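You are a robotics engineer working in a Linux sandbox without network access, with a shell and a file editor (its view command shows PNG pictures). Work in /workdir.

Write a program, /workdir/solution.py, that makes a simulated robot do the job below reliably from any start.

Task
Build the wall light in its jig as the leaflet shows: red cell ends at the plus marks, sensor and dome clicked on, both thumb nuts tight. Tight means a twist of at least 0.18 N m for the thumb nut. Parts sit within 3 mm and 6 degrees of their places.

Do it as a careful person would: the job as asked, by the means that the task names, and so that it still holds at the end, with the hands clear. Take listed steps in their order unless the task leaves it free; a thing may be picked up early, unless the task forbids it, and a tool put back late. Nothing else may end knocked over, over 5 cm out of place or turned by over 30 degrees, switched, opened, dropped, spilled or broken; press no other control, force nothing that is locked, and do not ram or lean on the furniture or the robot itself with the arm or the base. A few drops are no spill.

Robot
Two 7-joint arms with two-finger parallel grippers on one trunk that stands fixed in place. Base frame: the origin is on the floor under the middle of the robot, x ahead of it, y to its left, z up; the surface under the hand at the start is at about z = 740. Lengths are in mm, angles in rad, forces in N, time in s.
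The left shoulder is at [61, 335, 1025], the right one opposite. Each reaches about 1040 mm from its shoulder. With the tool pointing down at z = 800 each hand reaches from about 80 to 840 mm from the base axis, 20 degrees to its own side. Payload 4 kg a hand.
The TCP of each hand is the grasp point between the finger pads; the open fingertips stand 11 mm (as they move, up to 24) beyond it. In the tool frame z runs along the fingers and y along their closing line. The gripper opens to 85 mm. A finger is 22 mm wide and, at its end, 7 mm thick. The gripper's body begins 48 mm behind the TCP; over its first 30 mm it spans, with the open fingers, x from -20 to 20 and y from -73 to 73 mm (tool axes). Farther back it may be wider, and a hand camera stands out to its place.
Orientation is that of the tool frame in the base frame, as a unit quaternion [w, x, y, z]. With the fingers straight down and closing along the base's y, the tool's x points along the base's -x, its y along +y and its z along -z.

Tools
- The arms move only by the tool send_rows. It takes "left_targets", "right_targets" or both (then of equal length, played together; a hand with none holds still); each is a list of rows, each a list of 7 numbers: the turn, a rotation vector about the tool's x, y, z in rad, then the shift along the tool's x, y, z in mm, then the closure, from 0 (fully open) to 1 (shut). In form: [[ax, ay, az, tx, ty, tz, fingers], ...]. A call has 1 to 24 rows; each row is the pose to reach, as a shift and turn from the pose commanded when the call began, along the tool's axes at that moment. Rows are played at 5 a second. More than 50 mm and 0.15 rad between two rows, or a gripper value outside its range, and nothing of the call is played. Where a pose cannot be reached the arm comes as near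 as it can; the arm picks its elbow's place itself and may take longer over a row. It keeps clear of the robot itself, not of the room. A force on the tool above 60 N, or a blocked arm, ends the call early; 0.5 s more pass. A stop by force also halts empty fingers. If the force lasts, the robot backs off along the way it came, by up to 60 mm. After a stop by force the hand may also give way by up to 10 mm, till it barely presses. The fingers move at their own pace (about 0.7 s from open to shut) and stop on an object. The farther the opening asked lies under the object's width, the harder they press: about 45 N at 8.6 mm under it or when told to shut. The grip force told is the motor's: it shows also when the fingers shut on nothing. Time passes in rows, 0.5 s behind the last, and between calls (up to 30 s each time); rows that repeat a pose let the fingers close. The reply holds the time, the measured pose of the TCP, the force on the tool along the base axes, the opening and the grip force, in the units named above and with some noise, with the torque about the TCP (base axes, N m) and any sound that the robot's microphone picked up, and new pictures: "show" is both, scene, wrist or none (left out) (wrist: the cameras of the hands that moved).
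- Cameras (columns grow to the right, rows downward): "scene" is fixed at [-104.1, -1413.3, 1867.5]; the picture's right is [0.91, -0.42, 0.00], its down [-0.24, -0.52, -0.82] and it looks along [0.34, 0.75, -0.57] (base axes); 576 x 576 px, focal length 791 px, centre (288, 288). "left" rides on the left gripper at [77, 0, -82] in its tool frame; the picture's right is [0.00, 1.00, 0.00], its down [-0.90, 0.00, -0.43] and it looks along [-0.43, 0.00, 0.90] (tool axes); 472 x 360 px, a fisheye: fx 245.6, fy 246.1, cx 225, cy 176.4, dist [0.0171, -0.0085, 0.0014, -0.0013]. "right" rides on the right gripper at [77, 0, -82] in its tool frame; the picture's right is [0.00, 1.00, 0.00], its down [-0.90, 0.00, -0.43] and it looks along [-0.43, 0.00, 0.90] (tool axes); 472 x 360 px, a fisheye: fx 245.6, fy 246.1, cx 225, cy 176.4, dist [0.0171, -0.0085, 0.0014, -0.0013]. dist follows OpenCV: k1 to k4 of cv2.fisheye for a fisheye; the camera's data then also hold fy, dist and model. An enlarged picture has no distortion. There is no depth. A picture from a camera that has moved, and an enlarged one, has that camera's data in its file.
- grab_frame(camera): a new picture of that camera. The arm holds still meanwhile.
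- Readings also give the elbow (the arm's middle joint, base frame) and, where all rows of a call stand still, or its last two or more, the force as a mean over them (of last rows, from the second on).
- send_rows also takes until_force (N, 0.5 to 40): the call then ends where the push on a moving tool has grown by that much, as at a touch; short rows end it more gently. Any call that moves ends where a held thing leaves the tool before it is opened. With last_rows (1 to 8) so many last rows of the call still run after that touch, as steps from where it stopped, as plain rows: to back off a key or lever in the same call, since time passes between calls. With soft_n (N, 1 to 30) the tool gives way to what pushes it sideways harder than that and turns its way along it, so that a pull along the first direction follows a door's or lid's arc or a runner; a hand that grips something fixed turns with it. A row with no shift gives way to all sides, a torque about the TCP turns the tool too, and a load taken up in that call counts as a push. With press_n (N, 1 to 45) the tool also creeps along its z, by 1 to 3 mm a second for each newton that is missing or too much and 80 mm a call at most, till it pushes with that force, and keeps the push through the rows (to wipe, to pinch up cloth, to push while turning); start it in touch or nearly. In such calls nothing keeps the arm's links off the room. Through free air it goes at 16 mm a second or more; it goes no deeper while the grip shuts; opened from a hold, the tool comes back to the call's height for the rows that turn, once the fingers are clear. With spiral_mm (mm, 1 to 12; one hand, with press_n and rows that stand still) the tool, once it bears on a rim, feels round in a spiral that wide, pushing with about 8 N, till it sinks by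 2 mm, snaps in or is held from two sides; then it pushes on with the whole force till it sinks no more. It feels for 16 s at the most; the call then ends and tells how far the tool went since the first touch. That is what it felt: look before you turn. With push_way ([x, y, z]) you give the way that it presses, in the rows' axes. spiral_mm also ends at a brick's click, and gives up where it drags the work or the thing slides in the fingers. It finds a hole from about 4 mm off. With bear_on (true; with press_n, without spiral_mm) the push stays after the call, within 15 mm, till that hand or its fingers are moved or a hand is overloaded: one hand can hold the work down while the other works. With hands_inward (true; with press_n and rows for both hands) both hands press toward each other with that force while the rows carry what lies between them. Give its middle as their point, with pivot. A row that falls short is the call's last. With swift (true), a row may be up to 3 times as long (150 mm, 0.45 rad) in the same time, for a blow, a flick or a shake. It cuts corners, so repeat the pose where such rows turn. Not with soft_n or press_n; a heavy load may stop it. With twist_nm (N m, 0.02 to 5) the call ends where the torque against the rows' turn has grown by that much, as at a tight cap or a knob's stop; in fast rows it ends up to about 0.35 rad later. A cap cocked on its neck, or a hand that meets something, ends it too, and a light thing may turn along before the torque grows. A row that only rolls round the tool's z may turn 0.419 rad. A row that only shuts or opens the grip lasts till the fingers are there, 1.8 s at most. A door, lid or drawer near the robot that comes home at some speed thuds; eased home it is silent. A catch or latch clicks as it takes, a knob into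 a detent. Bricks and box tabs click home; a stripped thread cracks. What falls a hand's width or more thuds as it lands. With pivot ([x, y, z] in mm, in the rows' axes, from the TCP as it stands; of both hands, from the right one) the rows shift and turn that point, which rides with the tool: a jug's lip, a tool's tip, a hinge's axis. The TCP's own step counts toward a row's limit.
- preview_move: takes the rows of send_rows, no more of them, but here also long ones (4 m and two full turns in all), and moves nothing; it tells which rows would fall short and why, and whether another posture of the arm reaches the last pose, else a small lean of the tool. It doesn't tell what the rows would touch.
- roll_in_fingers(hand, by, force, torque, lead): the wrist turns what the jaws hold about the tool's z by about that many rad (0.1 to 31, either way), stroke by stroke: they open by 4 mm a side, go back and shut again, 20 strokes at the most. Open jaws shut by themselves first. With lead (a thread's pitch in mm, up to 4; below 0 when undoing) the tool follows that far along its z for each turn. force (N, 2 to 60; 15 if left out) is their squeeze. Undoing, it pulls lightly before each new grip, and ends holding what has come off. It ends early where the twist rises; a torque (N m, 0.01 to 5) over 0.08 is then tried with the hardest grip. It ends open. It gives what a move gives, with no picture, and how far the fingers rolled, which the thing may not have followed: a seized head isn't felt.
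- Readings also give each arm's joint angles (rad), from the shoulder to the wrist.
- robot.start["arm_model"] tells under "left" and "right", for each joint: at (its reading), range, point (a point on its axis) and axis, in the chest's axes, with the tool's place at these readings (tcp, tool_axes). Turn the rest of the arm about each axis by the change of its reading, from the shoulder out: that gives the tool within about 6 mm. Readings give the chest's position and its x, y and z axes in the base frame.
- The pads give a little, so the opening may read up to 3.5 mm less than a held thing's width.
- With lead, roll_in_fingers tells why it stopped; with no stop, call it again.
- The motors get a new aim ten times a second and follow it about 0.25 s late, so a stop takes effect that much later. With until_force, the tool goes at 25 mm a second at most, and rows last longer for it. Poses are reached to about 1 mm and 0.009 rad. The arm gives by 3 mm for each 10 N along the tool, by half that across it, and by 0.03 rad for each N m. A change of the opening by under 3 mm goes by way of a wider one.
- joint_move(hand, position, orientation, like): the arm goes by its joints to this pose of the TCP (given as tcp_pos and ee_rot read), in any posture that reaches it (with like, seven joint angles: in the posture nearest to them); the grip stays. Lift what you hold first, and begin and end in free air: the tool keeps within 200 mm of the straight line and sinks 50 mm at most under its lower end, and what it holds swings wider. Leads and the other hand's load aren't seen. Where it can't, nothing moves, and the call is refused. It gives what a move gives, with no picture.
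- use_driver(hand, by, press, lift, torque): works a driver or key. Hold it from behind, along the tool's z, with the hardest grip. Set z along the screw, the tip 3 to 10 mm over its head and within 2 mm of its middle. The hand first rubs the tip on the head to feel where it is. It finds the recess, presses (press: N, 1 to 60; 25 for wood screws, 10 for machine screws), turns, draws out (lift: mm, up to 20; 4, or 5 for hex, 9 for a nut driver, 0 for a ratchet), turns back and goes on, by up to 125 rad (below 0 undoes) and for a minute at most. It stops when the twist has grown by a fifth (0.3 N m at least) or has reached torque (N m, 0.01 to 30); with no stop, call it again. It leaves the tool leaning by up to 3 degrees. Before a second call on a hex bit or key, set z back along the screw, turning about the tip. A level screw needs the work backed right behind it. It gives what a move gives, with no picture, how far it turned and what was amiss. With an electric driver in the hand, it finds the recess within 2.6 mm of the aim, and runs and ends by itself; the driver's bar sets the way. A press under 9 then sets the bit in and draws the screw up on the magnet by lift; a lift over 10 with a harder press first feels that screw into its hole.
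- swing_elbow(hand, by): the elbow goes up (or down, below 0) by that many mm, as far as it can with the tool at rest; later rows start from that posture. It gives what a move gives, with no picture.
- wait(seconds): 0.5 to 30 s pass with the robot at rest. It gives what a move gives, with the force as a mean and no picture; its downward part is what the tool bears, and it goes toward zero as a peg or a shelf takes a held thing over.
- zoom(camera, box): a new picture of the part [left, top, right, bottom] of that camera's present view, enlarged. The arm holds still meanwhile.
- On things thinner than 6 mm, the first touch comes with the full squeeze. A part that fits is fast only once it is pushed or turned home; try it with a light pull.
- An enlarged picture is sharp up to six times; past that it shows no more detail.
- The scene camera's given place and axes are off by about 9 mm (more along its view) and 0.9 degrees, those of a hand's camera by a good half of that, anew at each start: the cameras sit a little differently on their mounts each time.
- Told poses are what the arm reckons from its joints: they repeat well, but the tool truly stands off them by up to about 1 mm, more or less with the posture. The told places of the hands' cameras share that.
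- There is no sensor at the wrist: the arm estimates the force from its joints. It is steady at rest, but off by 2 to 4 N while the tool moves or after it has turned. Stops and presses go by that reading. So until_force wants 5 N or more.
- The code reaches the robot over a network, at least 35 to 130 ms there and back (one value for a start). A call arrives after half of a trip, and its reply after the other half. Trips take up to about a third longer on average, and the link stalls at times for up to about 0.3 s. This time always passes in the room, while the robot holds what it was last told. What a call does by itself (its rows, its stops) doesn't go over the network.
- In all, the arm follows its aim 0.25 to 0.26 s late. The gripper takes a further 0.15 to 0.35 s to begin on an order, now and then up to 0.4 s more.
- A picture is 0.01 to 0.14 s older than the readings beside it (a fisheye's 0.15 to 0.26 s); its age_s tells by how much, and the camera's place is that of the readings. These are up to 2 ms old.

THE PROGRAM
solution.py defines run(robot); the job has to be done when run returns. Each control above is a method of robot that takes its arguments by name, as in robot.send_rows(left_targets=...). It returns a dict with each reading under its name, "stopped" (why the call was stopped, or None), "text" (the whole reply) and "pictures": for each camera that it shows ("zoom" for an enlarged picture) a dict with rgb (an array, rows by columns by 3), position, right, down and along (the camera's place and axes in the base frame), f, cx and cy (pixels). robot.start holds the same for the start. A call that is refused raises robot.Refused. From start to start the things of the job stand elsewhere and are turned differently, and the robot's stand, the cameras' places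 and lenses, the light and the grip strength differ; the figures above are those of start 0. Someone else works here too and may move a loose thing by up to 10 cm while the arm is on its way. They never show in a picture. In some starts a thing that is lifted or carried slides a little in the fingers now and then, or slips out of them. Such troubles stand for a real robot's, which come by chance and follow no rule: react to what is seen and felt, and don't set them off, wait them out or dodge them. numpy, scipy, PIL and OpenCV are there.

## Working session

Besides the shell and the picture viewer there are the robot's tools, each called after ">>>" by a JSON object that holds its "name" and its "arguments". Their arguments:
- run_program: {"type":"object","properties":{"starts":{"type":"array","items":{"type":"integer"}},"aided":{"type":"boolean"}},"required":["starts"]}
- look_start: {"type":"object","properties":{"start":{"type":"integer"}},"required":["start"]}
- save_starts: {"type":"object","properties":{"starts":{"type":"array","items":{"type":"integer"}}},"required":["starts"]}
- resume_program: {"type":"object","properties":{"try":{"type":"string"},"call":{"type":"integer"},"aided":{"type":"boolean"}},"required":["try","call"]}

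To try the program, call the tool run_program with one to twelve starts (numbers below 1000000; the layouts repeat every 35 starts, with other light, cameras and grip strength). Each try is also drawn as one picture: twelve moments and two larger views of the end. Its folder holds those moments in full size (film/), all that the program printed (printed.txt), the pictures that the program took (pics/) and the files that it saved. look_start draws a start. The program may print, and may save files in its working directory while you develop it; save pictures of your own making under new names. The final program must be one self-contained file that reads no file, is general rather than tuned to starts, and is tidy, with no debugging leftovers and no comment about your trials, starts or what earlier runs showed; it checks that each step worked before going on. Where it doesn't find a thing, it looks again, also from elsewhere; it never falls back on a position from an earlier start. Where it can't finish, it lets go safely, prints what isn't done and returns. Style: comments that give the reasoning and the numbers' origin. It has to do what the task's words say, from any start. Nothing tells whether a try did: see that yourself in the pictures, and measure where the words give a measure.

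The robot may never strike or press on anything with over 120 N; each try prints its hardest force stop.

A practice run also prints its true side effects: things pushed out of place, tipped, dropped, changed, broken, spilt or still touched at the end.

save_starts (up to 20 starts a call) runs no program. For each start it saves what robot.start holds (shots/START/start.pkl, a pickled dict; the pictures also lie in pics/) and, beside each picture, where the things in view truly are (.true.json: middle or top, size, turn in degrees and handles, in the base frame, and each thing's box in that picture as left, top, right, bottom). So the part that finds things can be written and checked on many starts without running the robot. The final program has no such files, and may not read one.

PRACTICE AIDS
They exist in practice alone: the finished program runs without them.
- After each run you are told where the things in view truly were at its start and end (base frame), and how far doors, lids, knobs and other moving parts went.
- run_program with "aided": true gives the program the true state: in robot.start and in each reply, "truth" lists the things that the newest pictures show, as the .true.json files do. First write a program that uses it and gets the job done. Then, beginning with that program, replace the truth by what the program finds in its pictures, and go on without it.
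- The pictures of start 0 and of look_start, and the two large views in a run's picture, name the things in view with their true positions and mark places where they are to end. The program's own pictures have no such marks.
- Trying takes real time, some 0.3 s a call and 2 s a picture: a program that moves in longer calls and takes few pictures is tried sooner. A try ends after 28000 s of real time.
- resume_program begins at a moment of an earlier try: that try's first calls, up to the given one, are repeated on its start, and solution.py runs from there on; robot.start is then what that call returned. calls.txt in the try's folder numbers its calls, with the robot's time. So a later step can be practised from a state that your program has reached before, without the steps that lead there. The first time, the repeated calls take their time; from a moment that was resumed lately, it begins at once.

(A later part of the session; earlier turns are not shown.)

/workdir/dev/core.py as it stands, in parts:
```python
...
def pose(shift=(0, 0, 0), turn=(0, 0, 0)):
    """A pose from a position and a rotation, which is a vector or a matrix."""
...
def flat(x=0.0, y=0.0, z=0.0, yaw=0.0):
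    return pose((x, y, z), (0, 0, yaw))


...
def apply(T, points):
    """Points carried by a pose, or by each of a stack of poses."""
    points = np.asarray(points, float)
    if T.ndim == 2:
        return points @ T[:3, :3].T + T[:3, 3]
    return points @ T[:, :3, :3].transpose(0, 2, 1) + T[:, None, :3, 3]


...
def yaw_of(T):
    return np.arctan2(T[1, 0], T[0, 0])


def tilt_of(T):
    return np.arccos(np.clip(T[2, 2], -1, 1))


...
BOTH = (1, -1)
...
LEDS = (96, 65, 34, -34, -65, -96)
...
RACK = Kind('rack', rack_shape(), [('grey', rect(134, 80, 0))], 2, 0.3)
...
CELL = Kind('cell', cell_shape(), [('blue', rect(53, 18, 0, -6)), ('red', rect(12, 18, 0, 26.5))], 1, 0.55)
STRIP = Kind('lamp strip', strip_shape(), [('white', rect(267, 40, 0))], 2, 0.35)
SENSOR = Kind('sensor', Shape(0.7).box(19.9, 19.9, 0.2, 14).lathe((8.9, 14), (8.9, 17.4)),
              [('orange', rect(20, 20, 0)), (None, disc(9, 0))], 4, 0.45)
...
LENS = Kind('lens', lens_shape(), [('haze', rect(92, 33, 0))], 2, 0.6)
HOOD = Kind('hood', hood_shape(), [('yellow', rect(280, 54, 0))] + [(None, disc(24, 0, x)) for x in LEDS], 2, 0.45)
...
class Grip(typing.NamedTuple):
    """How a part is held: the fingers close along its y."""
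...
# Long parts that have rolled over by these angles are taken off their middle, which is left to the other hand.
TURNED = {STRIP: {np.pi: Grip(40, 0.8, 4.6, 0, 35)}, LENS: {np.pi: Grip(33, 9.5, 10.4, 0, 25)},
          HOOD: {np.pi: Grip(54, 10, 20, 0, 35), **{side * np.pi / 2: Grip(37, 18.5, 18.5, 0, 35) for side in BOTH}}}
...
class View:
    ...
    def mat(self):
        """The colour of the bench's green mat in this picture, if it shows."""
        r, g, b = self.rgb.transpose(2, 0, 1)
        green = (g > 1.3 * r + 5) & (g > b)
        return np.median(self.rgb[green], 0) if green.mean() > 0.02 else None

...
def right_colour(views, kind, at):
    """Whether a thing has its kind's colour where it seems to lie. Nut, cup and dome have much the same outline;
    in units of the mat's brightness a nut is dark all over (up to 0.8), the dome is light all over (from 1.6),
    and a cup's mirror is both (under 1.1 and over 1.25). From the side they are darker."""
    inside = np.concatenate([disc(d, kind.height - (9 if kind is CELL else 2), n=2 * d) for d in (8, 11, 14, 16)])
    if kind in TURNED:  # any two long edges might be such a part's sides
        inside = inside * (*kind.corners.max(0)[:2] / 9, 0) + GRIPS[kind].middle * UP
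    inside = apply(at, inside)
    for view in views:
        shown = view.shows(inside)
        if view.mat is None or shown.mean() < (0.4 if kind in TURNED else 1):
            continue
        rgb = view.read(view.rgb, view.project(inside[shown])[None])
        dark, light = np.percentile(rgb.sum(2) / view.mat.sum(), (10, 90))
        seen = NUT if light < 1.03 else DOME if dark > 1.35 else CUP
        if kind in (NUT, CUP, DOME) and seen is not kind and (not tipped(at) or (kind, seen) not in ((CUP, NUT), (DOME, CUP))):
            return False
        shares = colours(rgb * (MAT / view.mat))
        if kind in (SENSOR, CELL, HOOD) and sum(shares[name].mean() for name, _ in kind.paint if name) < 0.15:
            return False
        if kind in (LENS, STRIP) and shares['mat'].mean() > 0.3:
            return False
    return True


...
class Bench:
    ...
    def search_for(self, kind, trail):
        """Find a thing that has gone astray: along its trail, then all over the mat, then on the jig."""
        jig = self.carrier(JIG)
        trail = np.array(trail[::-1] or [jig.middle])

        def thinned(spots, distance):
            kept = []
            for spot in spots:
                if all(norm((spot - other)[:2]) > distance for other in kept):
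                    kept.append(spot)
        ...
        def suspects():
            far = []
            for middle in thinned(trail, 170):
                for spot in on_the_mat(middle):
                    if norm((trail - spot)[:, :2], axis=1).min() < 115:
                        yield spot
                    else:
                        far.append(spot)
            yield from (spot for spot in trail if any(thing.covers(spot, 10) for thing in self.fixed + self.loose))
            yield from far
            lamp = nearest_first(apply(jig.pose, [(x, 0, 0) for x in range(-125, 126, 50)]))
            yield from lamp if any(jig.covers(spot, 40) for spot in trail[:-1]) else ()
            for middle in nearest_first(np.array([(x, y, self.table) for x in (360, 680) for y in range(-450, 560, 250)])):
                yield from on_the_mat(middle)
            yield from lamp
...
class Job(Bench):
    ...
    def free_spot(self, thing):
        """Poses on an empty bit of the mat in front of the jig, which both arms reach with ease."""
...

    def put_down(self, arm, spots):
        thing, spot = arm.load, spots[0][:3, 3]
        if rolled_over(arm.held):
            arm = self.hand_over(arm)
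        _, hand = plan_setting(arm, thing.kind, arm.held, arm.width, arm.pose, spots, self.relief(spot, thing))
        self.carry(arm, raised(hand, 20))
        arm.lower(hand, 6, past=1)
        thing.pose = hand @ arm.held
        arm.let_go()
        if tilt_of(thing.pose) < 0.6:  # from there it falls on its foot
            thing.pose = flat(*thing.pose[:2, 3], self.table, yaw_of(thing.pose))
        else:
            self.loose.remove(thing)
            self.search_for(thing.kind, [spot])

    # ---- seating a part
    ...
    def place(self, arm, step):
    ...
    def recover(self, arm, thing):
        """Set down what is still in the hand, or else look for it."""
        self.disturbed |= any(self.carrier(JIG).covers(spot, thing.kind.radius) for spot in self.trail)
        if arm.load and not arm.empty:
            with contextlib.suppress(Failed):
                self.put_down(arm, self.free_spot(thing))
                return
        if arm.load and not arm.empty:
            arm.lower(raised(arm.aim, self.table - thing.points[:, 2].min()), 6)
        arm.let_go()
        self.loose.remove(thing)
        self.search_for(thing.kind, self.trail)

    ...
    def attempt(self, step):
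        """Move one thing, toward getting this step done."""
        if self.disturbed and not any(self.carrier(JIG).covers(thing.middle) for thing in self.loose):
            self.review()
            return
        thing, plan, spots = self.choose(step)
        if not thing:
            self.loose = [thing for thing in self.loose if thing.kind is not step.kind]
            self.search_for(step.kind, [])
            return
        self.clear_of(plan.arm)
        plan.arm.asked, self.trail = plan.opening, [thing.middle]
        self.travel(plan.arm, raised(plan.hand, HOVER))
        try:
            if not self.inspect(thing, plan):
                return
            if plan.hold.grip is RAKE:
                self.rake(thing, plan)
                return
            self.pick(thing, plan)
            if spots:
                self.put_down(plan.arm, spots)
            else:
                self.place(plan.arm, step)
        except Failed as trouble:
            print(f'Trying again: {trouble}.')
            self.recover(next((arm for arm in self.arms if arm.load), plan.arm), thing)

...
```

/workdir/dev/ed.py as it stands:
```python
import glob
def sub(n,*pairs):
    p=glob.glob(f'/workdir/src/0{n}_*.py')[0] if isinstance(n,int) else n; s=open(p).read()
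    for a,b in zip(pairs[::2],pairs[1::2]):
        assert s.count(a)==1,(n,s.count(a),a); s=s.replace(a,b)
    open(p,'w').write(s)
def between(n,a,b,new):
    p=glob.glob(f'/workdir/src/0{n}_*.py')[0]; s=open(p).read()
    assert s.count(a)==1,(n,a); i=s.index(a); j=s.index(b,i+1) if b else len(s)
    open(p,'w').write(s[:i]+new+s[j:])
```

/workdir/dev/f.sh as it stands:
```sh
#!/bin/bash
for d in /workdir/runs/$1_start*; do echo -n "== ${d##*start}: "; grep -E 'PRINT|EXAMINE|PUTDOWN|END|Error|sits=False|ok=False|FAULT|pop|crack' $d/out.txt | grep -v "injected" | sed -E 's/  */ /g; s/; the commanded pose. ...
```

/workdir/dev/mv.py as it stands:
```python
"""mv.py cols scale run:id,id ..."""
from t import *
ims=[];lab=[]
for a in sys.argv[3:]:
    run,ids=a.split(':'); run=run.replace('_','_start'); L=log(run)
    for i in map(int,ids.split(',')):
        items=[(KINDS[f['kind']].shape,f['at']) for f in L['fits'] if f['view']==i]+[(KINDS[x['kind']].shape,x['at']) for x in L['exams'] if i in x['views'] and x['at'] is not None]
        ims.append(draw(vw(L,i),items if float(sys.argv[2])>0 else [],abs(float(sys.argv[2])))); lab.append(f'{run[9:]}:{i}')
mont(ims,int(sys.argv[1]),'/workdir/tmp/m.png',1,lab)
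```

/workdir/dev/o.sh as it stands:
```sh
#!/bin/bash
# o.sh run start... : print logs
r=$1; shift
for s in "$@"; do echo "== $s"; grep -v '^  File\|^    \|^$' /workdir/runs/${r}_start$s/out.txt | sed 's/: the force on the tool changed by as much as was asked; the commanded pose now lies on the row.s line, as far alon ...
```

>>> {"name": "run_program", "arguments": {"starts": [35,53,42,48,56,61,66,39], "aided": true}}

```text
start 35: the program ran to its end; ended at 805 s after 468 calls; force stops 0; side effects: none; picture: runs/046_start35/film.png
truly, at the start (base frame, mm): back case middle [540.0, 354.0, 771.0], turned -172.0 degrees; light hood middle [621.0, -162.0, 761.0], turned 94.0 degrees; lamp strip middle [715.0, 40.0, 755.0], turned -90.0 degrees; lithium cell middle [448.0, 264.0, 752.0], turned -6.0 degrees; lithium cell middle [335.0, 121.0, 749.0], turned -101.0 degrees; lithium cell middle [502.0, 125.0, 749.0], turned -23.0 degrees; driver board middle [428.0, 71.0, 749.0], turned -73.0 degrees; reflector cup middle [381.0, -140.0, 748.0], turned -136.0 degrees; reflector cup middle [406.0, -336.0, 748.0], turned -172.0 degrees; reflector cup middle [444.0, -424.0, 748.0], turned 35.0 degrees; reflector cup middle [377.0, -77.0, 748.0], turned -151.0 degrees; reflector cup middle [453.0, -118.0, 748.0], turned -147.0 degrees; reflector cup middle [306.0, -114.0, 748.0], turned -46.0 degrees; triple lens middle [714.0, -196.0, 745.0], turned -86.0 degrees; triple lens middle [849.0, -365.0, 745.0], turned 91.0 degrees; sensor block middle [627.0, 102.0, 749.0], turned -118.0 degrees
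truly, at the end (base frame, mm): back case middle [534.0, -60.0, 777.0], turned -90.0 degrees; light hood middle [534.0, -60.0, 779.0], turned 90.0 degrees; triple lens middle [535.0, 5.0, 786.0], turned -90.0 degrees; triple lens middle [535.0, -126.0, 786.0], turned 90.0 degrees; sensor dome middle [534.0, -60.0, 805.0], turned -85.0 degrees; thumb nut middle [534.0, 67.0, 808.0], turned -164.0 degrees; thumb nut middle [534.0, -187.0, 808.0], turned -29.0 degrees; plug block middle [593.0, -670.0, 750.0], turned -90.0 degrees; lower shell middle [513.0, -741.0, 751.0], turned -90.0 degrees; torch battery middle [598.0, -740.0, 752.0], turned -90.0 degrees

start 53: the program ran to its end; ended at 802 s after 441 calls; force stops 0; side effects: none; picture: runs/046_start53/film.png
truly, at the start (base frame, mm): back case middle [861.0, 332.0, 771.0], turned 75.0 degrees; light hood middle [739.0, -208.0, 761.0], turned -94.0 degrees; lamp strip middle [815.0, 40.0, 755.0], turned -90.0 degrees; lithium cell middle [459.0, 275.0, 749.0], turned -132.0 degrees; lithium cell middle [739.0, 94.0, 749.0], turned 40.0 degrees; lithium cell middle [514.0, 68.0, 749.0], turned -64.0 degrees; driver board middle [569.0, 321.0, 749.0], turned 47.0 degrees; reflector cup middle [507.0, -36.0, 748.0], turned -117.0 degrees; reflector cup middle [555.0, -336.0, 748.0], turned 111.0 degrees; reflector cup middle [601.0, -553.0, 748.0], turned -12.0 degrees; reflector cup middle [745.0, -388.0, 748.0], turned 103.0 degrees; reflector cup middle [511.0, -86.0, 748.0], turned 170.0 degrees; reflector cup middle [879.0, -391.0, 748.0], turned -123.0 degrees; triple lens middle [635.0, -303.0, 745.0], turned 138.0 degrees; triple lens middle [456.0, -151.0, 745.0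], turned -3.0 degrees; sensor block middle [728.0, 268.0, 749.0], turned -31.0 degrees
truly, at the end (base frame, mm): back case middle [633.0, -60.0, 777.0], turned -90.0 degrees; light hood middle [633.0, -59.0, 779.0], turned -90.0 degrees; triple lens middle [631.0, -124.0, 786.0], turned 90.0 degrees; triple lens middle [634.0, 5.0, 786.0], turned -91.0 degrees; sensor dome middle [633.0, -59.0, 805.0], turned 84.0 degrees; thumb nut middle [634.0, 67.0, 808.0], turned -160.0 degrees; thumb nut middle [633.0, -187.0, 808.0], turned 58.0 degrees; lower shell middle [613.0, -741.0, 751.0], turned -90.0 degrees; plug block middle [693.0, -670.0, 750.0], turned -90.0 degrees

start 42: the program ran to its end; ended at 750 s after 421 calls; force stops 0; side effects: none; picture: runs/046_start42/film.png
truly, at the start (base frame, mm): back case middle [623.0, 182.0, 771.0], turned -86.0 degrees; light hood middle [624.0, -220.0, 761.0], turned -100.0 degrees; lamp strip middle [715.0, 90.0, 755.0], turned -90.0 degrees; lithium cell middle [343.0, 167.0, 749.0], turned 62.0 degrees; lithium cell middle [427.0, 248.0, 749.0], turned 179.0 degrees; lithium cell middle [339.0, 30.0, 749.0], turned -36.0 degrees; driver board middle [734.0, 295.0, 749.0], turned -100.0 degrees; reflector cup middle [370.0, 93.0, 748.0], turned 176.0 degrees; reflector cup middle [420.0, -62.0, 748.0], turned -134.0 degrees; reflector cup middle [330.0, -195.0, 748.0], turned -96.0 degrees; reflector cup middle [532.0, -328.0, 748.0], turned -99.0 degrees; reflector cup middle [455.0, -126.0, 748.0], turned -61.0 degrees; reflector cup middle [571.0, -431.0, 748.0], turned 71.0 degrees; triple lens middle [715.0, -163.0, 745.0], turned -86.0 degrees; triple lens middle [854.0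, -316.0, 745.0], turned 132.0 degrees; sensor block middle [813.0, 352.0, 749.0], turned 68.0 degrees
truly, at the end (base frame, mm): back case middle [533.0, -10.0, 777.0], turned -90.0 degrees; light hood middle [534.0, -11.0, 779.0], turned -90.0 degrees; lamp strip middle [534.0, -11.0, 774.0], turned -90.0 degrees; triple lens middle [534.0, -76.0, 786.0], turned -90.0 degrees; thumb nut middle [520.0, 264.0, 756.0], turned 14.0 degrees; thumb nut middle [669.0, -447.0, 747.0], turned -9.0 degrees; plug block middle [593.0, -620.0, 750.0], turned -90.0 degrees; lower shell middle [513.0, -691.0, 751.0], turned -90.0 degrees; torch battery middle [598.0, -690.0, 752.0], turned -90.0 degrees

start 48: the program ran to its end; ended at 704 s after 451 calls; force stops 0; side effects: none; picture: runs/046_start48/film.png
truly, at the start (base frame, mm): back case middle [675.0, 263.0, 771.0], turned -91.0 degrees; light hood middle [685.0, -37.0, 761.0], turned -92.0 degrees; lamp strip middle [765.0, 190.0, 755.0], turned -90.0 degrees; lithium cell middle [504.0, 500.0, 749.0], turned -97.0 degrees; lithium cell middle [454.0, 269.0, 749.0], turned 28.0 degrees; lithium cell middle [558.0, 316.0, 753.0], turned 0.0 degrees; driver board middle [797.0, 426.0, 749.0], turned -75.0 degrees; reflector cup middle [625.0, -239.0, 748.0], turned 106.0 degrees; reflector cup middle [719.0, -214.0, 748.0], turned -95.0 degrees; reflector cup middle [557.0, -111.0, 748.0], turned 163.0 degrees; reflector cup middle [478.0, -41.0, 748.0], turned 65.0 degrees; reflector cup middle [516.0, -292.0, 748.0], turned -1.0 degrees; reflector cup middle [478.0, -210.0, 748.0], turned 62.0 degrees; triple lens middle [773.0, -21.0, 745.0], turned 109.0 degrees; triple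 lens middle [796.0, -226.0, 745.0], turned 40.0 degrees; sensor block middle [621.0, 566.0, 749.0], turned -66.0 degrees
truly, at the end (base frame, mm): back case middle [584.0, 90.0, 777.0], turned -90.0 degrees; light hood middle [381.0, 0.0, 761.0], turned -90.0 degrees; lamp strip middle [583.0, 89.0, 774.0], turned -90.0 degrees; reflector cup middle [625.0, -239.0, 748.0], turned 106.0 degrees; reflector cup middle [719.0, -214.0, 748.0], turned -95.0 degrees; reflector cup middle [557.0, -111.0, 748.0], turned 163.0 degrees; reflector cup middle [478.0, -41.0, 748.0], turned 65.0 degrees; reflector cup middle [516.0, -292.0, 748.0], turned -1.0 degrees; reflector cup middle [478.0, -210.0, 748.0], turned 62.0 degrees; triple lens middle [773.0, -21.0, 745.0], turned 109.0 degrees; triple lens middle [796.0, -226.0, 745.0], turned 40.0 degrees; sensor block middle [470.0, 39.0, 749.0], turned 90.0 degrees; sensor dome middle [564.0, -318.0, 749.0], turned -80.0 degrees; thumb nut middle [625.0, -317.0, 747.0], turned 92.0 degrees; lower shell middle [563.0, -591.0, 751.0], turned -90.0 degrees; plug block middle [643.0, -520.0, 750.0], turned -90.0 degrees

start 56: the program ran to its end; ended at 414 s after 224 calls; force stops 0; side effects: none; picture: runs/046_start56/film.png
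truly, at the start (base frame, mm): back case middle [635.0, 282.0, 771.0], turned -94.0 degrees; light hood middle [630.0, -65.0, 761.0], turned -89.0 degrees; lamp strip middle [715.0, 190.0, 755.0], turned -90.0 degrees; lithium cell middle [386.0, 375.0, 749.0], turned -51.0 degrees; lithium cell middle [550.0, 287.0, 749.0], turned -126.0 degrees; lithium cell middle [400.0, 139.0, 749.0], turned -69.0 degrees; driver board middle [753.0, 381.0, 749.0], turned 125.0 degrees; reflector cup middle [693.0, -281.0, 748.0], turned -168.0 degrees; reflector cup middle [400.0, -77.0, 748.0], turned 107.0 degrees; reflector cup middle [471.0, -140.0, 748.0], turned -60.0 degrees; reflector cup middle [342.0, 55.0, 748.0], turned -5.0 degrees; reflector cup middle [432.0, -233.0, 748.0], turned -42.0 degrees; reflector cup middle [619.0, -395.0, 748.0], turned 152.0 degrees; triple lens middle [711.0, -14.0, 745.0], turned -119.0 degrees; triple lens middle [803.0, -164.0, 745.0], turned -19.0 degrees; sensor block middle [336.0, 295.0, 749.0], turned 107.0 degrees
truly, at the end (base frame, mm): back case middle [534.0, 90.0, 777.0], turned -90.0 degrees; light hood middle [630.0, -65.0, 761.0], turned -89.0 degrees; lamp strip middle [663.0, 95.0, 760.0], turned -89.0 degrees; lithium cell middle [533.0, 104.0, 759.0], turned -90.0 degrees; lithium cell middle [533.0, 172.0, 759.0], turned -90.0 degrees; lithium cell middle [534.0, 35.0, 759.0], turned -90.0 degrees; driver board middle [534.0, -15.0, 759.0], turned 90.0 degrees; reflector cup middle [693.0, -281.0, 748.0], turned -168.0 degrees; reflector cup middle [400.0, -77.0, 748.0], turned 107.0 degrees; reflector cup middle [471.0, -140.0, 748.0], turned -60.0 degrees; reflector cup middle [342.0, 55.0, 748.0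], turned -5.0 degrees; reflector cup middle [432.0, -233.0, 748.0], turned -42.0 degrees; reflector cup middle [619.0, -395.0, 748.0], turned 152.0 degrees; triple lens middle [711.0, -14.0, 745.0], turned -119.0 degrees; triple lens middle [803.0, -164.0, 745.0], turned -19.0 degrees; sensor block middle [336.0, 295.0, 749.0], turned 107.0 degrees

start 61: the program ran to its end; ended at 264 s after 141 calls; force stops 0; side effects: none; picture: runs/046_start61/film.png
truly, at the start (base frame, mm): back case middle [677.0, 307.0, 771.0], turned -82.0 degrees; light hood middle [693.0, -31.0, 761.0], turned -93.0 degrees; lamp strip middle [765.0, 240.0, 755.0], turned -90.0 degrees; lithium cell middle [619.0, 540.0, 749.0], turned 12.0 degrees; lithium cell middle [558.0, 414.0, 753.0], turned 0.0 degrees; lithium cell middle [558.0, 366.0, 753.0], turned 0.0 degrees; driver board middle [862.0, 423.0, 749.0], turned -98.0 degrees; reflector cup middle [447.0, 19.0, 748.0], turned 39.0 degrees; reflector cup middle [710.0, -297.0, 748.0], turned -151.0 degrees; reflector cup middle [624.0, -121.0, 748.0], turned 24.0 degrees; reflector cup middle [404.0, -38.0, 748.0], turned 107.0 degrees; reflector cup middle [347.0, -75.0, 748.0], turned 51.0 degrees; reflector cup middle [787.0, -109.0, 748.0], turned -165.0 degrees; triple lens middle [764.0, -300.0, 745.0], turned 91.0 degrees; sensor block middle [700.0, 638.0, 749.0], turned -56.0 degrees; sensor dome middle [547.0, -234.0, 749.0], turned 75.0 degrees
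truly, at the end (base frame, mm): back case middle [583.0, 140.0, 777.0], turned -90.0 degrees; light hood middle [693.0, -31.0, 761.0], turned -93.0 degrees; lamp strip middle [765.0, 240.0, 755.0], turned -90.0 degrees; lithium cell middle [619.0, 540.0, 749.0], turned 12.0 degrees; lithium cell middle [558.0, 414.0, 753.0], turned 0.0 degrees; driver board middle [583.0, 36.0, 759.0], turned -90.0 degrees; reflector cup middle [447.0, 19.0, 748.0], turned 39.0 degrees; reflector cup middle [710.0, -297.0, 748.0], turned -151.0 degrees; reflector cup middle [404.0, -38.0, 748.0], turned 107.0 degrees; reflector cup middle [347.0, -75.0, 748.0], turned 51.0 degrees; reflector cup middle [787.0, -109.0, 748.0], turned -165.0 degrees; triple lens middle [784.0, 37.0, 745.0], turned -81.0 degrees; triple lens middle [764.0, -300.0, 745.0], turned 91.0 degrees; sensor block middle [700.0, 638.0, 749.0], turned -56.0 degrees; sensor dome middle [547.0, -234.0, 749.0], turned 75.0 degrees; thumb nut middle [756.0, 539.0, 747.0], turned -136.0 degrees

start 66: the program ran to its end; ended at 578 s after 343 calls; force stops 0; side effects: none; picture: runs/046_start66/film.png
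truly, at the start (base frame, mm): back case middle [695.0, 248.0, 771.0], turned -92.0 degrees; light hood middle [676.0, -61.0, 761.0], turned -93.0 degrees; lamp strip middle [770.0, 176.0, 755.0], turned -92.0 degrees; lithium cell middle [653.0, 388.0, 749.0], turned -70.0 degrees; lithium cell middle [422.0, 331.0, 749.0], turned 59.0 degrees; lithium cell middle [504.0, 246.0, 749.0], turned 74.0 degrees; driver board middle [390.0, 408.0, 749.0], turned -33.0 degrees; reflector cup middle [634.0, -256.0, 748.0], turned -113.0 degrees; reflector cup middle [594.0, -131.0, 748.0], turned -62.0 degrees; reflector cup middle [370.0, -208.0, 748.0], turned 132.0 degrees; reflector cup middle [425.0, 31.0, 748.0], turned -75.0 degrees; reflector cup middle [774.0, -211.0, 748.0], turned -165.0 degrees; reflector cup middle [488.0, 76.0, 748.0], turned -8.0 degrees; triple lens middle [768.0, -128.0, 745.0], turned -92.0 degrees; triple lens middle [567.0, -226.0, 745.0], turned 83.0 degrees; sensor block middle [868.0, 349.0, 749.0], turned 113.0 degrees
truly, at the end (base frame, mm): back case middle [583.0, 90.0, 777.0], turned -90.0 degrees; light hood middle [584.0, 90.0, 779.0], turned -90.0 degrees; lamp strip middle [584.0, 90.0, 774.0], turned -90.0 degrees; lithium cell middle [584.0, 34.0, 759.0], turned -90.0 degrees; lithium cell middle [583.0, 172.0, 759.0], turned -90.0 degrees; lithium cell middle [584.0, 104.0, 759.0], turned -90.0 degrees; reflector cup middle [584.0, 24.0, 781.0], turned -75.0 degrees; reflector cup middle [585.0, -6.0, 781.0], turned -9.0 degrees; triple lens middle [583.0, 154.0, 786.0], turned -90.0 degrees; triple lens middle [584.0, 25.0, 786.0], turned 90.0 degrees; sensor block middle [584.0, 90.0, 782.0], turned -180.0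 degrees; sensor dome middle [584.0, 90.0, 805.0], turned -78.0 degrees; thumb nut middle [584.0, -37.0, 808.0], turned -92.0 degrees; thumb nut middle [583.0, 217.0, 808.0], turned 134.0 degrees; lower shell middle [563.0, -591.0, 751.0], turned -90.0 degrees; plug block middle [643.0, -520.0, 750.0], turned -90.0 degrees

start 39: the program ran to its end; ended at 880 s after 513 calls; force stops 0; side effects: none; picture: runs/046_start39/film.png
truly, at the start (base frame, mm): back case middle [690.0, 186.0, 771.0], turned -86.0 degrees; light hood middle [694.0, -146.0, 761.0], turned -88.0 degrees; lamp strip middle [765.0, 90.0, 755.0], turned -90.0 degrees; lithium cell middle [440.0, 298.0, 749.0], turned 176.0 degrees; lithium cell middle [558.0, 264.0, 753.0], turned 0.0 degrees; lithium cell middle [366.0, 147.0, 749.0], turned 54.0 degrees; driver board middle [770.0, 304.0, 749.0], turned 51.0 degrees; reflector cup middle [480.0, -2.0, 748.0], turned 171.0 degrees; reflector cup middle [655.0, -342.0, 748.0], turned 43.0 degrees; reflector cup middle [651.0, -479.0, 748.0], turned -178.0 degrees; reflector cup middle [507.0, -91.0, 748.0], turned 94.0 degrees; reflector cup middle [803.0, -328.0, 748.0], turned -79.0 degrees; reflector cup middle [502.0, -232.0, 748.0], turned 158.0 degrees; triple lens middle [764.0, -181.0, 745.0], turned -86.0 degrees; triple lens middle [725.0, -366.0, 745.0], turned -66.0 degrees; sensor block middle [469.0, 410.0, 749.0], turned 155.0 degrees
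truly, at the end (base frame, mm): back case middle [583.0, -10.0, 777.0], turned -90.0 degrees; light hood middle [584.0, -10.0, 779.0], turned -90.0 degrees; triple lens middle [583.0, -76.0, 786.0], turned -90.0 degrees; triple lens middle [584.0, 54.0, 786.0], turned -90.0 degrees; sensor dome middle [584.0, -10.0, 805.0], turned -157.0 degrees; thumb nut middle [584.0, 117.0, 808.0], turned -163.0 degrees; thumb nut middle [583.0, -137.0, 808.0], turned -119.0 degrees; lower shell middle [563.0, -691.0, 751.0], turned -90.0 degrees; plug block middle [643.0, -620.0, 750.0], turned -90.0 degrees; torch battery middle [648.0, -690.0, 752.0], turned -90.0 degrees
```

```bash
cd /workdir/dev; ./f.sh 045
```

```text
== *: grep: /workdir/runs/045_start*/out.txt: No such file or directory
```

```bash
cd /workdir/dev; ./f.sh 046 110; cat r.sh; cat tr.py
```

```text
== 35: PD 58 *cell - z759t0 105 *cell z760t0 146 *sensor z783t1 228 *cup z780t0 268 *lens z745t0 344 *dome z750t179 PD 435 *nut z805t25 PD 467 The wall light is built. 468 END  
== 39: 14 *case z770t0 PD 66 *cell z767t13 146 *sensor z748t0 239 *cup z748t0 280 *lens z745t0 311 *hood z760t0 344 *dome z749t13 377 INSERT dome ok=False calls=18 397 INSERT dome ok=False calls=18 397 dome does not go into its seat. PD 435 *nut z747t177 PD 509 The wall light is built. 513 END  
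== 42: 75 *cell z749t0 113 *strip - z738t4 z743t0 182 *cup z748t0 334 *nut - - - - - - - - - - - - 419 Giving up: a nut is nowhere to be seen.  421 END  
== 48: PD 51 cell left the fingers on the way. z749t0 121 *sensor z750t148 PD PD z752t94 PD 194 INSERT sensor ok=False calls=22 218 INSERT sensor ok=False calls=22 218 sensor does not go into its seat. PD 251 INSERT sensor ok=False calls=22 275 INSERT sensor ok=False calls=22 275 sensor does not go into its seat. PD 308 INSERT sensor ok=False calls=22 332 INSERT sensor ok=False calls=22 332 sensor does not go into its seat. PD 365 INSERT sensor ok=False calls=22 389 INSERT sensor ok=False calls=22 389 sensor does not go into its seat. PD 422 INSERT sensor ok=False calls=22 446 INSERT sensor ok=False calls=22 446 sensor does not go into its seat. PD 450 Giving up: the sensor would not go in place.  451 END  
== 53: PD 14 *case z770t0 PD 44 *board z749t0 PD 137 *sensor z748t0 170 *cup z780t5 252 *lens z745t0 292 *lens z745t0 329 *hood z797t23 PD 396 *nut z750t29 PD 440 The wall light is built. 441 END  
== 56: 14 *case z770t0 56 *cell z749t0 96 *cell z749t0 131 *strip - - z793t162 220 Giving up: the strip would not go in place.  224 END  
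== 61: PD 50 *cell - - - - - - - - - - - - 140 Giving up: a cell is nowhere to be seen.  141 END  
== 66: 41 *cell z766t8 227 *lens z745t0 PD 294 *nut z747t0 PD 341 The wall light is built. 343 END  
#!/bin/bash
./o.sh $1 $2 | awk -F'[][ ]' -v a=$3 -v b=$4 '$2>=a && $2<=b' | grep -v "TOUCH$" | sed 's/; the commanded pose.*//; s/  */ /g; s/reflector //; s/lamp strip/strip/; s/back case/case/; s/thumb //' | cut -c1-190
from tools import log
import sys
L=log(sys.argv[1]); a,b=map(int,sys.argv[2:4]); last={}
for i in range(a,b+1):
    n,k,r=L['calls'][i-1]; o=[]
    for t in r.get('truth',[]):
        if any(w in t['name'] for w in sys.argv[4:]):
            s=f"{t['name'].split()[-1]}{[int(x) for x in t['centre']]}y{t['yaw']:.0f}t{t.get('tilt')}"
            if s not in last: o.append(s); last[s]=1
    if o: print(i,' '.join(o))
```

```bash
cd /workdir/dev; ./r.sh 046 42 325 421 | cut -c1-110; python tr.py 046_start42 325 420 nut; echo; ./r.sh 046 61 44 141 | cut -c1-110;  python tr.py 046_start61 44 140 cell
```

```text
[325 592] reg v113 err=[ 2.7 -0.7 -0.6] -0 m=0.71
[325 592] carrier d=[-0.15 -0.02 0. ] [0 0 0] m=0.68
[325 592] fit#101 v113 dome m=0.72 d=[0.26 0.02 0.17] [ 0 -2 0] z=795.0
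[325 592] SEAT dome shows=True sits=True off=[0.41 0.05 0.17] [ 0 -2 0]
[325 592] STEP 17 nut
[328 599] elbow [ 305.8 428.1 1352. ] -> [ 305.9 422.9 1353.1]
[328 599] PICK nut [529. 397. 748.] tilt=0 left cost=0.5 open=43 lean=[-0. -0. 0.] yaw=-15
[329 599] fit#102 v114 nut m=0.53 d=[-0.79 0.66 -1.22] [0 0 0] z=738.8
[330 603] lowered err=[0.1 0.4 0.5] [2 2 3] F=[-1.7 -0.4 0.8]
[332 604] fit#103 v115 nut m=0.52 d=[-1.16 -0.01 -0.89] [-3 -2 0] z=739.1
[332 604] gripped w=25.6 dheld=[-0.5 -0.07 -0.54] [-4 -4 -3] F=[-1.6 0.3 -0.1]
[334 610] FAULT nut 17/16 [531. 117. 828.] empty
[334 610] PRINT Trying again: injected.
[342 620] EXAMINE#5 v118 nut [581. 60. 748.] -> None cpu=2
[346 626] EXAMINE#6 v120 nut [581. 25. 748.] -> None cpu=2
[352 635] EXAMINE#7 v123 nut [581. 134. 748.] -> None cpu=2
[356 641] EXAMINE#8 v125 nut [531. 116. 828.] -> None cpu=2
[360 647] EXAMINE#9 v127 nut [549. 162. 812.] -> None cpu=2
[364 656] EXAMINE#10 v129 nut [707. 182. 748.] -> None cpu=1
[368 662] EXAMINE#11 v131 nut [710. 19. 748.] -> None cpu=1
[372 668] EXAMINE#12 v133 nut [531. 64. 746.] -> None cpu=2
[376 675] EXAMINE#13 v135 nut [531. 14. 746.] -> None cpu=2
[380 682] EXAMINE#14 v137 nut [531. -36. 746.] -> None cpu=2
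[384 688] EXAMINE#15 v139 nut [531. -86. 746.] -> None cpu=2
[390 702] EXAMINE#16 v141 nut [ 531. -136. 746.] -> None cpu=2
[393 708] elbow [ 173.2 -425.9 1419. ] -> [ 173.2 -425.9 1419. ]
[404 724] elbow [ 222.9 463.1 1388.9] -> [ 225.8 443.2 1395.1]
[406 727] elbow [ 225.8 443.2 1395.1] -> [ 225.8 443.2 1395.1]
[419 747] PRINT Giving up: a nut is nowhere to be seen. Not done: thumb nut, thumb nut
[421 750] elbow [ 175.1 -420.2 1419.9] -> [ 175.1 -420.2 1419.9]
[421 750] END real 1077 cpu 115

== 61
[44 82] elbow [ 325. 454. 1327.2] -> [ 324.9 419.2 1339.9]
[44 82] PICK cell [558. 367. 753.] tilt=0 left cost=2.4 open=36 lean=[-0. -0. 0.] yaw=-0
[45 82] fit#13 v22 cell m=0.74 d=[ 0.33 -0.12 0.76] [0 3 5] z=744.8
[46 86] lowered err=[-0.1 -0.4 0.4] [ 2 -5 3] F=[0.3 1. 2. ]
[48 87] fit#14 v23 cell m=0.71 d=[ 0.36 -0.02 -0.66] [ 0 -2 2] z=744.1
[48 87] gripped w=18.0 dheld=[ 0.84 -0.13 -0.46] [-4 3 -1] F=[0. 1.7 1.7]
[50 93] > send_rows {} heard: thud
[50 93] FAULT cell 20/20 [583. 84. 784.] empty
[50 93] PRINT Trying again: injected.
[60 108] EXAMINE#0 v27 cell [583. 84. 784.] -> None cpu=3
[64 114] EXAMINE#1 v29 cell [537. 103. 773.] -> None cpu=3
[68 122] EXAMINE#2 v31 cell [542. 348. 763.] -> None cpu=2
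[72 130] EXAMINE#3 v33 cell [583. 115. 746.] -> None cpu=3
[76 136] EXAMINE#4 v35 cell [582. 15. 746.] -> None cpu=3
[80 144] EXAMINE#5 v37 cell [583. 265. 746.] -> None cpu=3
[84 152] EXAMINE#6 v39 cell [583. 215. 746.] -> None cpu=2
[89 159] EXAMINE#7 v41 cell [583. 165. 746.] -> None cpu=2
[93 170] elbow [ 390. 429. 1265.9] -> [ 370. 363.9 1306.9]
[101 184] EXAMINE#8 v46 cell [244. 202. 748.] -> None cpu=3
[107 196] elbow [ 0. -81.9 1360. ] -> [ 66.1 -130.1 1395. ]
[108 196] EXAMINE#9 v49 cell [246. 108. 748.] -> None cpu=3
[112 207] elbow [ 346.1 -298.1 1332. ] -> [ 180.8 -271.9 1423.9]
[114 208] EXAMINE#10 v51 cell [246. -37. 748.] -> None cpu=3
[129 243] elbow [ -30.1 117.1 1376. ] -> [ 39.1 165.9 1411.8]
[130 243] EXAMINE#11 v57 cell [ 246. -160. 748.] -> None cpu=3
[134 252] elbow [ 164.8 498. 1395.9] -> [ 173. 433.9 1416.9]
[136 254] elbow [ 172.9 434. 1415.9] -> [ 172.9 434. 1415.9]
[140 261] PRINT Giving up: a cell is nowhere to be seen. Not done: cell, cell, cell, strip, sensor, cup, refle
[141 264] END real 404 cpu 63
44 cell[619, 540, 749]y12t0 cell[558, 414, 753]y0t6 cell[558, 366, 753]y0t6
49 cell[364, 127, 749]y-101t136
50 cell[109, 158, 55]y-7t124
```

```bash
cd /workdir/dev; ./r.sh 046 48 118 200 | cut -c1-130 | head -48; python tr.py 046_start48 118 200 'sensor block'; echo; ./r.sh 046 56 128 222 | cut -c1-130 | head -40;  python tr.py 046_start56 128 220 strip hood
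```

```text
[118 208] fit#38 v47 sensor m=0.71 d=[-0.1 0.03 0.09] [ 1 -2 8] z=740.1
[118 208] gripped w=19.9 dheld=[ 0.21 0.02 -0.08] [ 1 -2 9] F=[ 0.5 -1.9 1.9]
[121 216] FAULT sensor 22/24 [606. 100. 785.] empty
[121 216] PRINT Trying again: injected.
[129 227] EXAMINE#1 v50 sensor [651. 114. 748.] -> [651. 111.5 750.1] tilt=148 m=1.39 cpu=6
[129 227] STEP 6 sensor
[129 227] STEP 6 sensor
[131 242] PICK hood [685. -36. 760.] tilt=0 right cost=1.9 open=72 lean=[-0. -0. 0.] yaw=89
[132 242] fit#39 v51 hood m=0.73 d=[-0.46 0.9 -0.7 ] [ 0 0 -8] z=739.3
[133 242] fit#40 v51 hood m=0.73 d=[-0.28 -0.18 -0.09] [0 0 1] z=739.3
[134 246] lowered err=[-0.4 -0.4 -0.1] [-2 2 1] F=[-0.2 -2. 1.2]
[136 247] fit#41 v53 hood m=0.72 d=[-0.78 0.19 -0.6 ] [-1 -2 1] z=739.4
[136 247] gripped w=54.0 dheld=[ 0.52 0.06 -0.17] [-3 -4 0] F=[-1.1 -2.1 -0.8]
[136 247] PUTDOWN [380. 0. 740.]
[138 254] lowered err=[0.1 0.8 0.1] [ 1 -3 3] F=[-0.1 1. 1.4]
[140 257] STEP 6 sensor
[143 268] elbow [ 251.1 25. 1243.1] -> [ 294.9 119.9 1304. ]
[143 268] PICK sensor [651. 112. 750.] tilt=148 left cost=29.6 open=38 lean=[ -0. 123. 0.] yaw=22
[144 268] fit#42 v54 sensor m=0.81 d=[-0.21 0.5 -0.27] [ 6 -4 -4] z=757.6
[145 271] lowered err=[-0.1 0.4 -0.3] [-3 2 2] F=[0.9 0.6 0.6]
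[146 273] gripped w=19.9 dheld=[ 0.19 0.01 -0.19] [-3 -3 0] F=[0.5 0.8 0.5]
[146 273] PUTDOWN [470. 40. 740.]
[149 282] lowered err=[ 0.7 -0.2 0.4] [ 0 -2 -3] F=[0.2 2.8 3. ]
[157 293] EXAMINE#2 v57 sensor [468. 50. 748.] -> [468.3 47.6 752.4] tilt=94 m=1.07 cpu=6
[157 293] STEP 6 sensor
[158 304] PICK sensor [468. 48. 752.] tilt=94 left cost=17.7 open=38 lean=[ -0. -60. 0.] yaw=-59
[159 304] fit#43 v58 sensor m=0.58 d=[ 1.56 -1.02 1.68] [ 3 31 -12] z=751.3
[160 307] lowered err=[-0.1 -0.1 0.4] [-3 0 4] F=[-0.1 0.7 1.1]
[161 309] gripped w=19.9 dheld=[ 1.58 0.15 -0.4 ] [4 3 4] F=[-1. -0.5 3.4]
[161 309] PUTDOWN [470. 40. 740.]
[163 316] lowered err=[ 0.4 -0.3 1. ] [-1 0 3] F=[-0.6 1.2 3.2]
[165 319] STEP 6 sensor
[166 322] PICK sensor [470. 40. 749.] tilt=0 left cost=0.6 open=38 lean=[-0. -0. 0.] yaw=-120
[167 322] fit#44 v59 sensor m=0.62 d=[-1.3 0.71 3.15] [ 0 0 -16] z=743.1
[168 326] lowered err=[ 0.1 0.1 -0.5] [ 4 0 -1] F=[ 0.2 0. -1.6]
[170 327] fit#45 v60 sensor m=0.39 d=[0.96 0.22 1.01] [-2 0 -1] z=741.0
[170 327] gripped w=19.9 dheld=[0.42 0.26 0.43] [ 1 -3 0] F=[ 0.7 0.1 -1.5]
[172 330] fit#46 v61 sensor m=0.37 d=[0.55 0.08 1.01] [0 1 2] z=797.1
[172 330] fit#47 v61 sensor m=0.54 d=[ 2.64 -0.08 2.97] [ 1 -107 0] z=799.1
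[172 330] hold d=[ 2.64 -0.08 2.97] [ 1 -107 0]
[172 330] reg v61 err=[1.4 0.6 0.4] -1 m=0.71
[172 330] carrier d=[-0.05 0.01 -0.12] [-1 -2 -1] m=0.67
[174 334] lowered err=[ 0.4 -0.5 4. ] [-4 -3 -1] F=[2.2 0.6 0.4]
[176 336] lowered err=[ 0.8 -1.1 4. ] [-4 -3 -1] F=[-2. 0.1 2. ]
[178 339] lowered err=[ 0.8 -0.1 4. ] [-4 -3 -1] F=[-0.9 -0.2 0.3]
[180 341] lowered err=[ 0.7 -0.4 3.8] [-4 -3 -1] F=[0.4 1.6 1.2]
[182 344] lowered err=[-0.2 -0.4 4. ] [-4 -3 -1] F=[-0.1 -0.3 1.8]
[184 346] lowered err=[1. 0. 3.7] [-4 -3 -1] F=[-0.5 0.4 2.8]
118 block[621, 566, 750]y-65t1
119 block[621, 566, 773]y-65t1
120 block[651, 111, 750]y-158t147
146 block[651, 111, 751]y-159t145
147 block[483, 77, 800]y-157t92
148 block[465, 47, 774]y-56t87
149 block[466, 47, 754]y-56t87
150 block[466, 48, 750]y121t90
161 block[466, 48, 750]y30t90
162 block[469, 37, 769]y59t160
163 block[470, 37, 750]y59t160
164 block[471, 40, 749]y59t180
171 block[583, 87, 805]y90t180
173 block[584, 90, 805]y90t174
174 block[585, 89, 782]y90t174
175 block[585, 89, 784]y90t174
177 block[584, 90, 785]y90t174
178 block[585, 91, 782]y90t174
179 block[584, 89, 784]y90t174
181 block[585, 91, 784]y90t174
182 block[585, 90, 782]y90t174
183 block[583, 90, 784]y90t174
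184 block[584, 89, 782]y90t174
185 block[584, 91, 784]y90t174
186 block[584, 90, 782]y90t174
187 block[585, 90, 784]y90t174
188 block[585, 89, 783]y90t174
189 block[584, 90, 785]y87t174
190 block[585, 89, 782]y87t174
191 block[585, 90, 784]y93t174
192 block[585, 90, 783]y93t174
193 block[585, 90, 799]y93t174
195 block[583, 89, 802]y90t174
197 block[584, 90, 801]y90t174

[129 244] fit#38 v53 strip m=0.60 d=[ 0.18 0.16 -0.19] [0 0 0] z=751.8
[129 244] gripped w=40.0 dheld=[ 0.37 0.15 -0.06] [-1 2 3] F=[ 0.1 -0.8 2.1]
[131 248] FAULT strip 8/11 [628. 68. 794.] empty
[131 248] PRINT Trying again: injected.
[140 261] EXAMINE#3 v56 strip [662. 101. 748.] -> None cpu=15
[144 284] EXAMINE#4 v58 strip [713. 149. 748.] -> None cpu=13
[154 314] elbow [ 167.9 467.9 1406.9] -> [ 173. 435. 1415.8]
[161 327] elbow [ 238.9 430.1 1392.1] -> [ 239. 422.9 1394.2]
[163 330] elbow [ 339. 479.9 1302.1] -> [ 342.1 458.2 1310.2]
[181 362] EXAMINE#5 v70 strip [533. 65. 746.] -> [553.3 98.9 793.6] tilt=162 m=0.71 cpu=13
[181 362] STEP 5 strip
[182 378] PICK strip [553. 99. 794.] tilt=162 left cost=12.4 open=58 lean=[0. 0. 0.] yaw=90
[183 378] fit#39 v71 strip m=0.48 d=[ 1.55 -2.97 0.29] [ 3 -3 -1] z=797.2
[184 378] fit#40 v71 strip m=0.63 d=[-0. -1.93 0.31] [ 1 -11 -4] z=798.9
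[184 378] STEP 5 strip
[185 380] PICK strip [549. 137. 796.] tilt=162 left cost=12.4 open=58 lean=[0. 0. 0.] yaw=90
[186 380] fit#41 v73 strip m=0.42 d=[-0.75 -2.82 -0.48] [ 0 -2 -3] z=800.2
[187 380] fit#42 v73 strip m=0.73 d=[-0.03 -0.63 -0.3 ] [-1 -2 0] z=800.1
[187 380] STEP 5 strip
[188 383] PICK strip [546. 119. 797.] tilt=162 left cost=12.4 open=58 lean=[0. 0. 0.] yaw=90
[189 383] fit#43 v75 strip m=0.64 d=[-4.18 1.25 0.38] [ -1 -20 4] z=799.2
[190 383] fit#44 v75 strip m=0.51 d=[-0.29 0.57 -0.01] [ 0 -5 -1] z=799.3
[190 383] STEP 5 strip
[191 385] PICK strip [547. 108. 796.] tilt=162 left cost=12.4 open=58 lean=[0. 0. 0.] yaw=90
[192 385] fit#45 v77 strip m=0.66 d=[-3.32 0.03 0.22] [ 0 -8 -1] z=799.0
[193 385] fit#46 v77 strip m=0.56 d=[-1.14 0.55 -0.03] [-1 -2 -1] z=799.0
[193 385] STEP 5 strip
[194 387] PICK strip [547. 91. 796.] tilt=162 left cost=12.4 open=58 lean=[0. 0. 0.] yaw=90
[195 387] fit#47 v79 strip m=0.66 d=[0.3 0.04 0.13] [ 0 1 -1] z=798.9
[196 387] fit#48 v79 strip m=0.79 d=[0.28 0.45 0.11] [ 0 -1 0] z=798.9
[196 387] STEP 5 strip
[197 390] PICK strip [547. 74. 796.] tilt=162 left cost=12.4 open=58 lean=[0. 0. 0.] yaw=90
[198 390] fit#49 v81 strip m=0.74 d=[-3.04 -0.1 0.13] [-2 -4 -1] z=798.8
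[199 390] fit#50 v81 strip m=0.73 d=[ 0. 0.39 -0.23] [-1 2 -2] z=798.6
[199 390] STEP 5 strip
[200 392] PICK strip [547. 145. 796.] tilt=162 left cost=12.4 open=58 lean=[0. 0. 0.] yaw=90
[201 392] fit#51 v83 strip m=0.38 d=[-0.48 -0.06 -0.14] [-1 0 1] z=798.8
[202 392] fit#52 v83 strip m=0.81 d=[ 0.03 0.55 -0.05] [0 0 0] z=798.9
[202 392] STEP 5 strip
[203 395] PICK strip [547. 122. 796.] tilt=162 left cost=12.4 open=58 lean=[0. 0. 0.] yaw=90
128 hood[630, -65, 761]y-89t0 strip[715, 190, 755]y-90t0
130 strip[663, 95, 760]y-89t70
```

```bash
cd /workdir/dev; python mv.py 4 0.7 046_48:56,57,58,59 046_56:55,56,70,54
```

```text
(no output)
```

View /workdir/tmp/m.png

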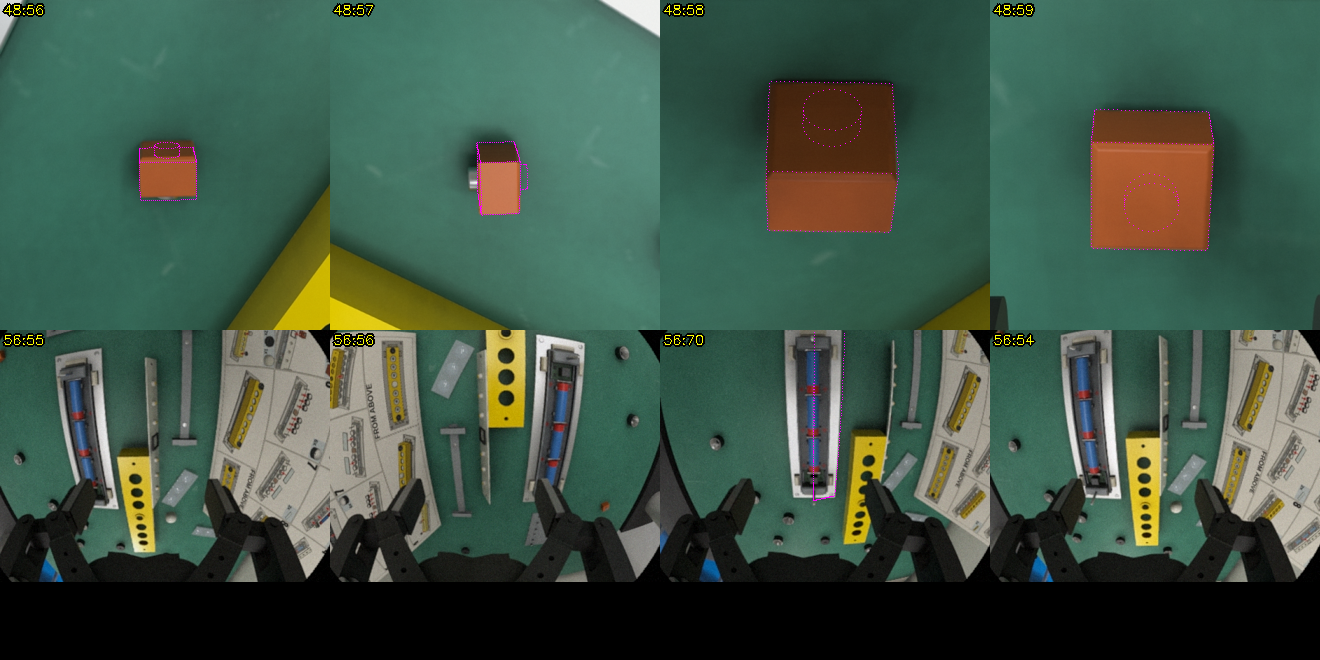

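```bash
cd /workdir/dev; cat t13.py; cat > /tmp/e.py <<'E'
from ed import *
sub(4,"(9 if kind is CELL else 2)","(9 if kind in (CELL, SENSOR) else 2)")
between(2,"TURNED = ",None,'''TURNED = {STRIP: {np.pi: Grip(40, 0.8, 4.6, 0, 35), **{side * np.pi / 2: Grip(6, 3, 7, 0, LEDS[2]) for side in BOTH}},
          HOOD: {np.pi: Grip(54, 10, 20, 0, 35), **{side * np.pi / 2: Grip(37, 18.5, 18.5, 0, 35) for side in BOTH}},
          LENS: {np.pi: Grip(33, 9.5, 10.4, 0, 25)}}


''')
sub(7,"""            yield from lamp
        for spot""","""            yield from lamp
            yield from (apply(rack.pose, (x, y, 0)) for rack in self.fixed if rack.kind is RACK for x in (-45, 0, 45) for y in (-20, 20))
        for spot""","then all over the mat, then on the jig.","then all over the mat, then on jig and rack.")
sub(8,"""    def put_down(self, arm, spots):
        thing, spot = arm.load, spots[0][:3, 3]
""","""    def put_down(self, arm, spots):
        \"\"\"Set the load on the mat. True if it stands on its foot then.\"\"\"
        thing, spot = arm.load, spots[0][:3, 3]
""","""        if tilt_of(thing.pose) < 0.6:  # from there it falls on its foot
            thing.pose = flat(*thing.pose[:2, 3], self.table, yaw_of(thing.pose))
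        else:
            self.loose.remove(thing)
            self.search_for(thing.kind, [spot])
""","""        if tilt_of(thing.pose) > 0.6:  # with less it falls back
            return False
        thing.pose = flat(*thing.pose[:2, 3], self.table, yaw_of(thing.pose))
        return True
""",'''        """Set down what is still in the hand, or else look for it."""''','''        """Set down what is still in the hand, and look anew at where and how the part lies."""''',
"""                self.put_down(arm, self.free_spot(thing))
                return
""","""                self.put_down(arm, self.free_spot(thing))
""","""        self.loose.remove(thing)
        self.search_for(thing.kind, self.trail)
""","""        self.find_again(thing, self.trail)

    def find_again(self, thing, trail):
        self.loose.remove(thing)
        self.search_for(thing.kind, trail)
""","""                    self.loose.remove(thing)
                    self.search_for(step.kind, [thing.middle])
""","""                    self.find_again(thing, [thing.middle])
""","""            if spots:
                self.put_down(plan.arm, spots)
            else:
                self.place(plan.arm, step)
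""","""            if not spots:
                self.place(plan.arm, step)
            elif not self.put_down(plan.arm, spots):
                self.find_again(thing, [thing.middle])
""")
E
PYTHONPATH=. python /tmp/e.py; grep -n "STEP [56] " ../runs/046_start56/out.txt ../runs/046_start48/out.txt | head -3;  grep -n "STEP 17" ../runs/046_start42/out.txt
```

```text
from t import *
def redo(run,k,show=None):
    L=log(run); e=L['exams'][k]; j=Job.__new__(Job); j.table=e['table']; j.fixed=[Thing(KINDS[n],p) for n,p,f in e['things']]; j.loose=[]; j.mistaken=[]; j.foreign=np.zeros((2000,2000),bool); j.chart=Chart((180,-660),(1060,720),2); j.room_map=np.full(j.chart.size,1000.)
    vs=[vw(L,i) for i in e['views']]; it=iter(vs)
    class A: zoom=frame=lambda *a: next(it)
    j.look_down=lambda *a: A(); t0=time.time(); kind=KINDS[e['kind']]; r=j.examine(kind,e['spot'])
    tr=[(t['centre'],t['tilt']) for t in e['truth'] or [] if e['kind'].split()[-1] in t['name'] and norm(np.array(t['centre'][:2])-e['spot'][:2])<70]
    print(run,k,e['kind'],e['spot'].round(),r and f'{r.middle.round(1)} tilt={np.degrees(tilt_of(r.pose)):.0f} m={r.score-1:.2f}',tr,f'{time.time()-t0:.0f}s',flush=True)
    if show is not None: show+=[draw(v,[(kind.shape,r.pose)] if r else []) for v in vs]
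if __name__=='__main__':
    ims=[]
    for k in sys.argv[2:]: redo(sys.argv[1],int(k),ims)
    mont(ims,4,'/workdir/tmp/m.png',1)
../runs/046_start56/out.txt:134:[123 234] STEP 5 lamp strip
../runs/046_start56/out.txt:149:[181 362] STEP 5 lamp strip
../runs/046_start56/out.txt:153:[184 378] STEP 5 lamp strip
373:[325 592] STEP 17 thumb nut
```

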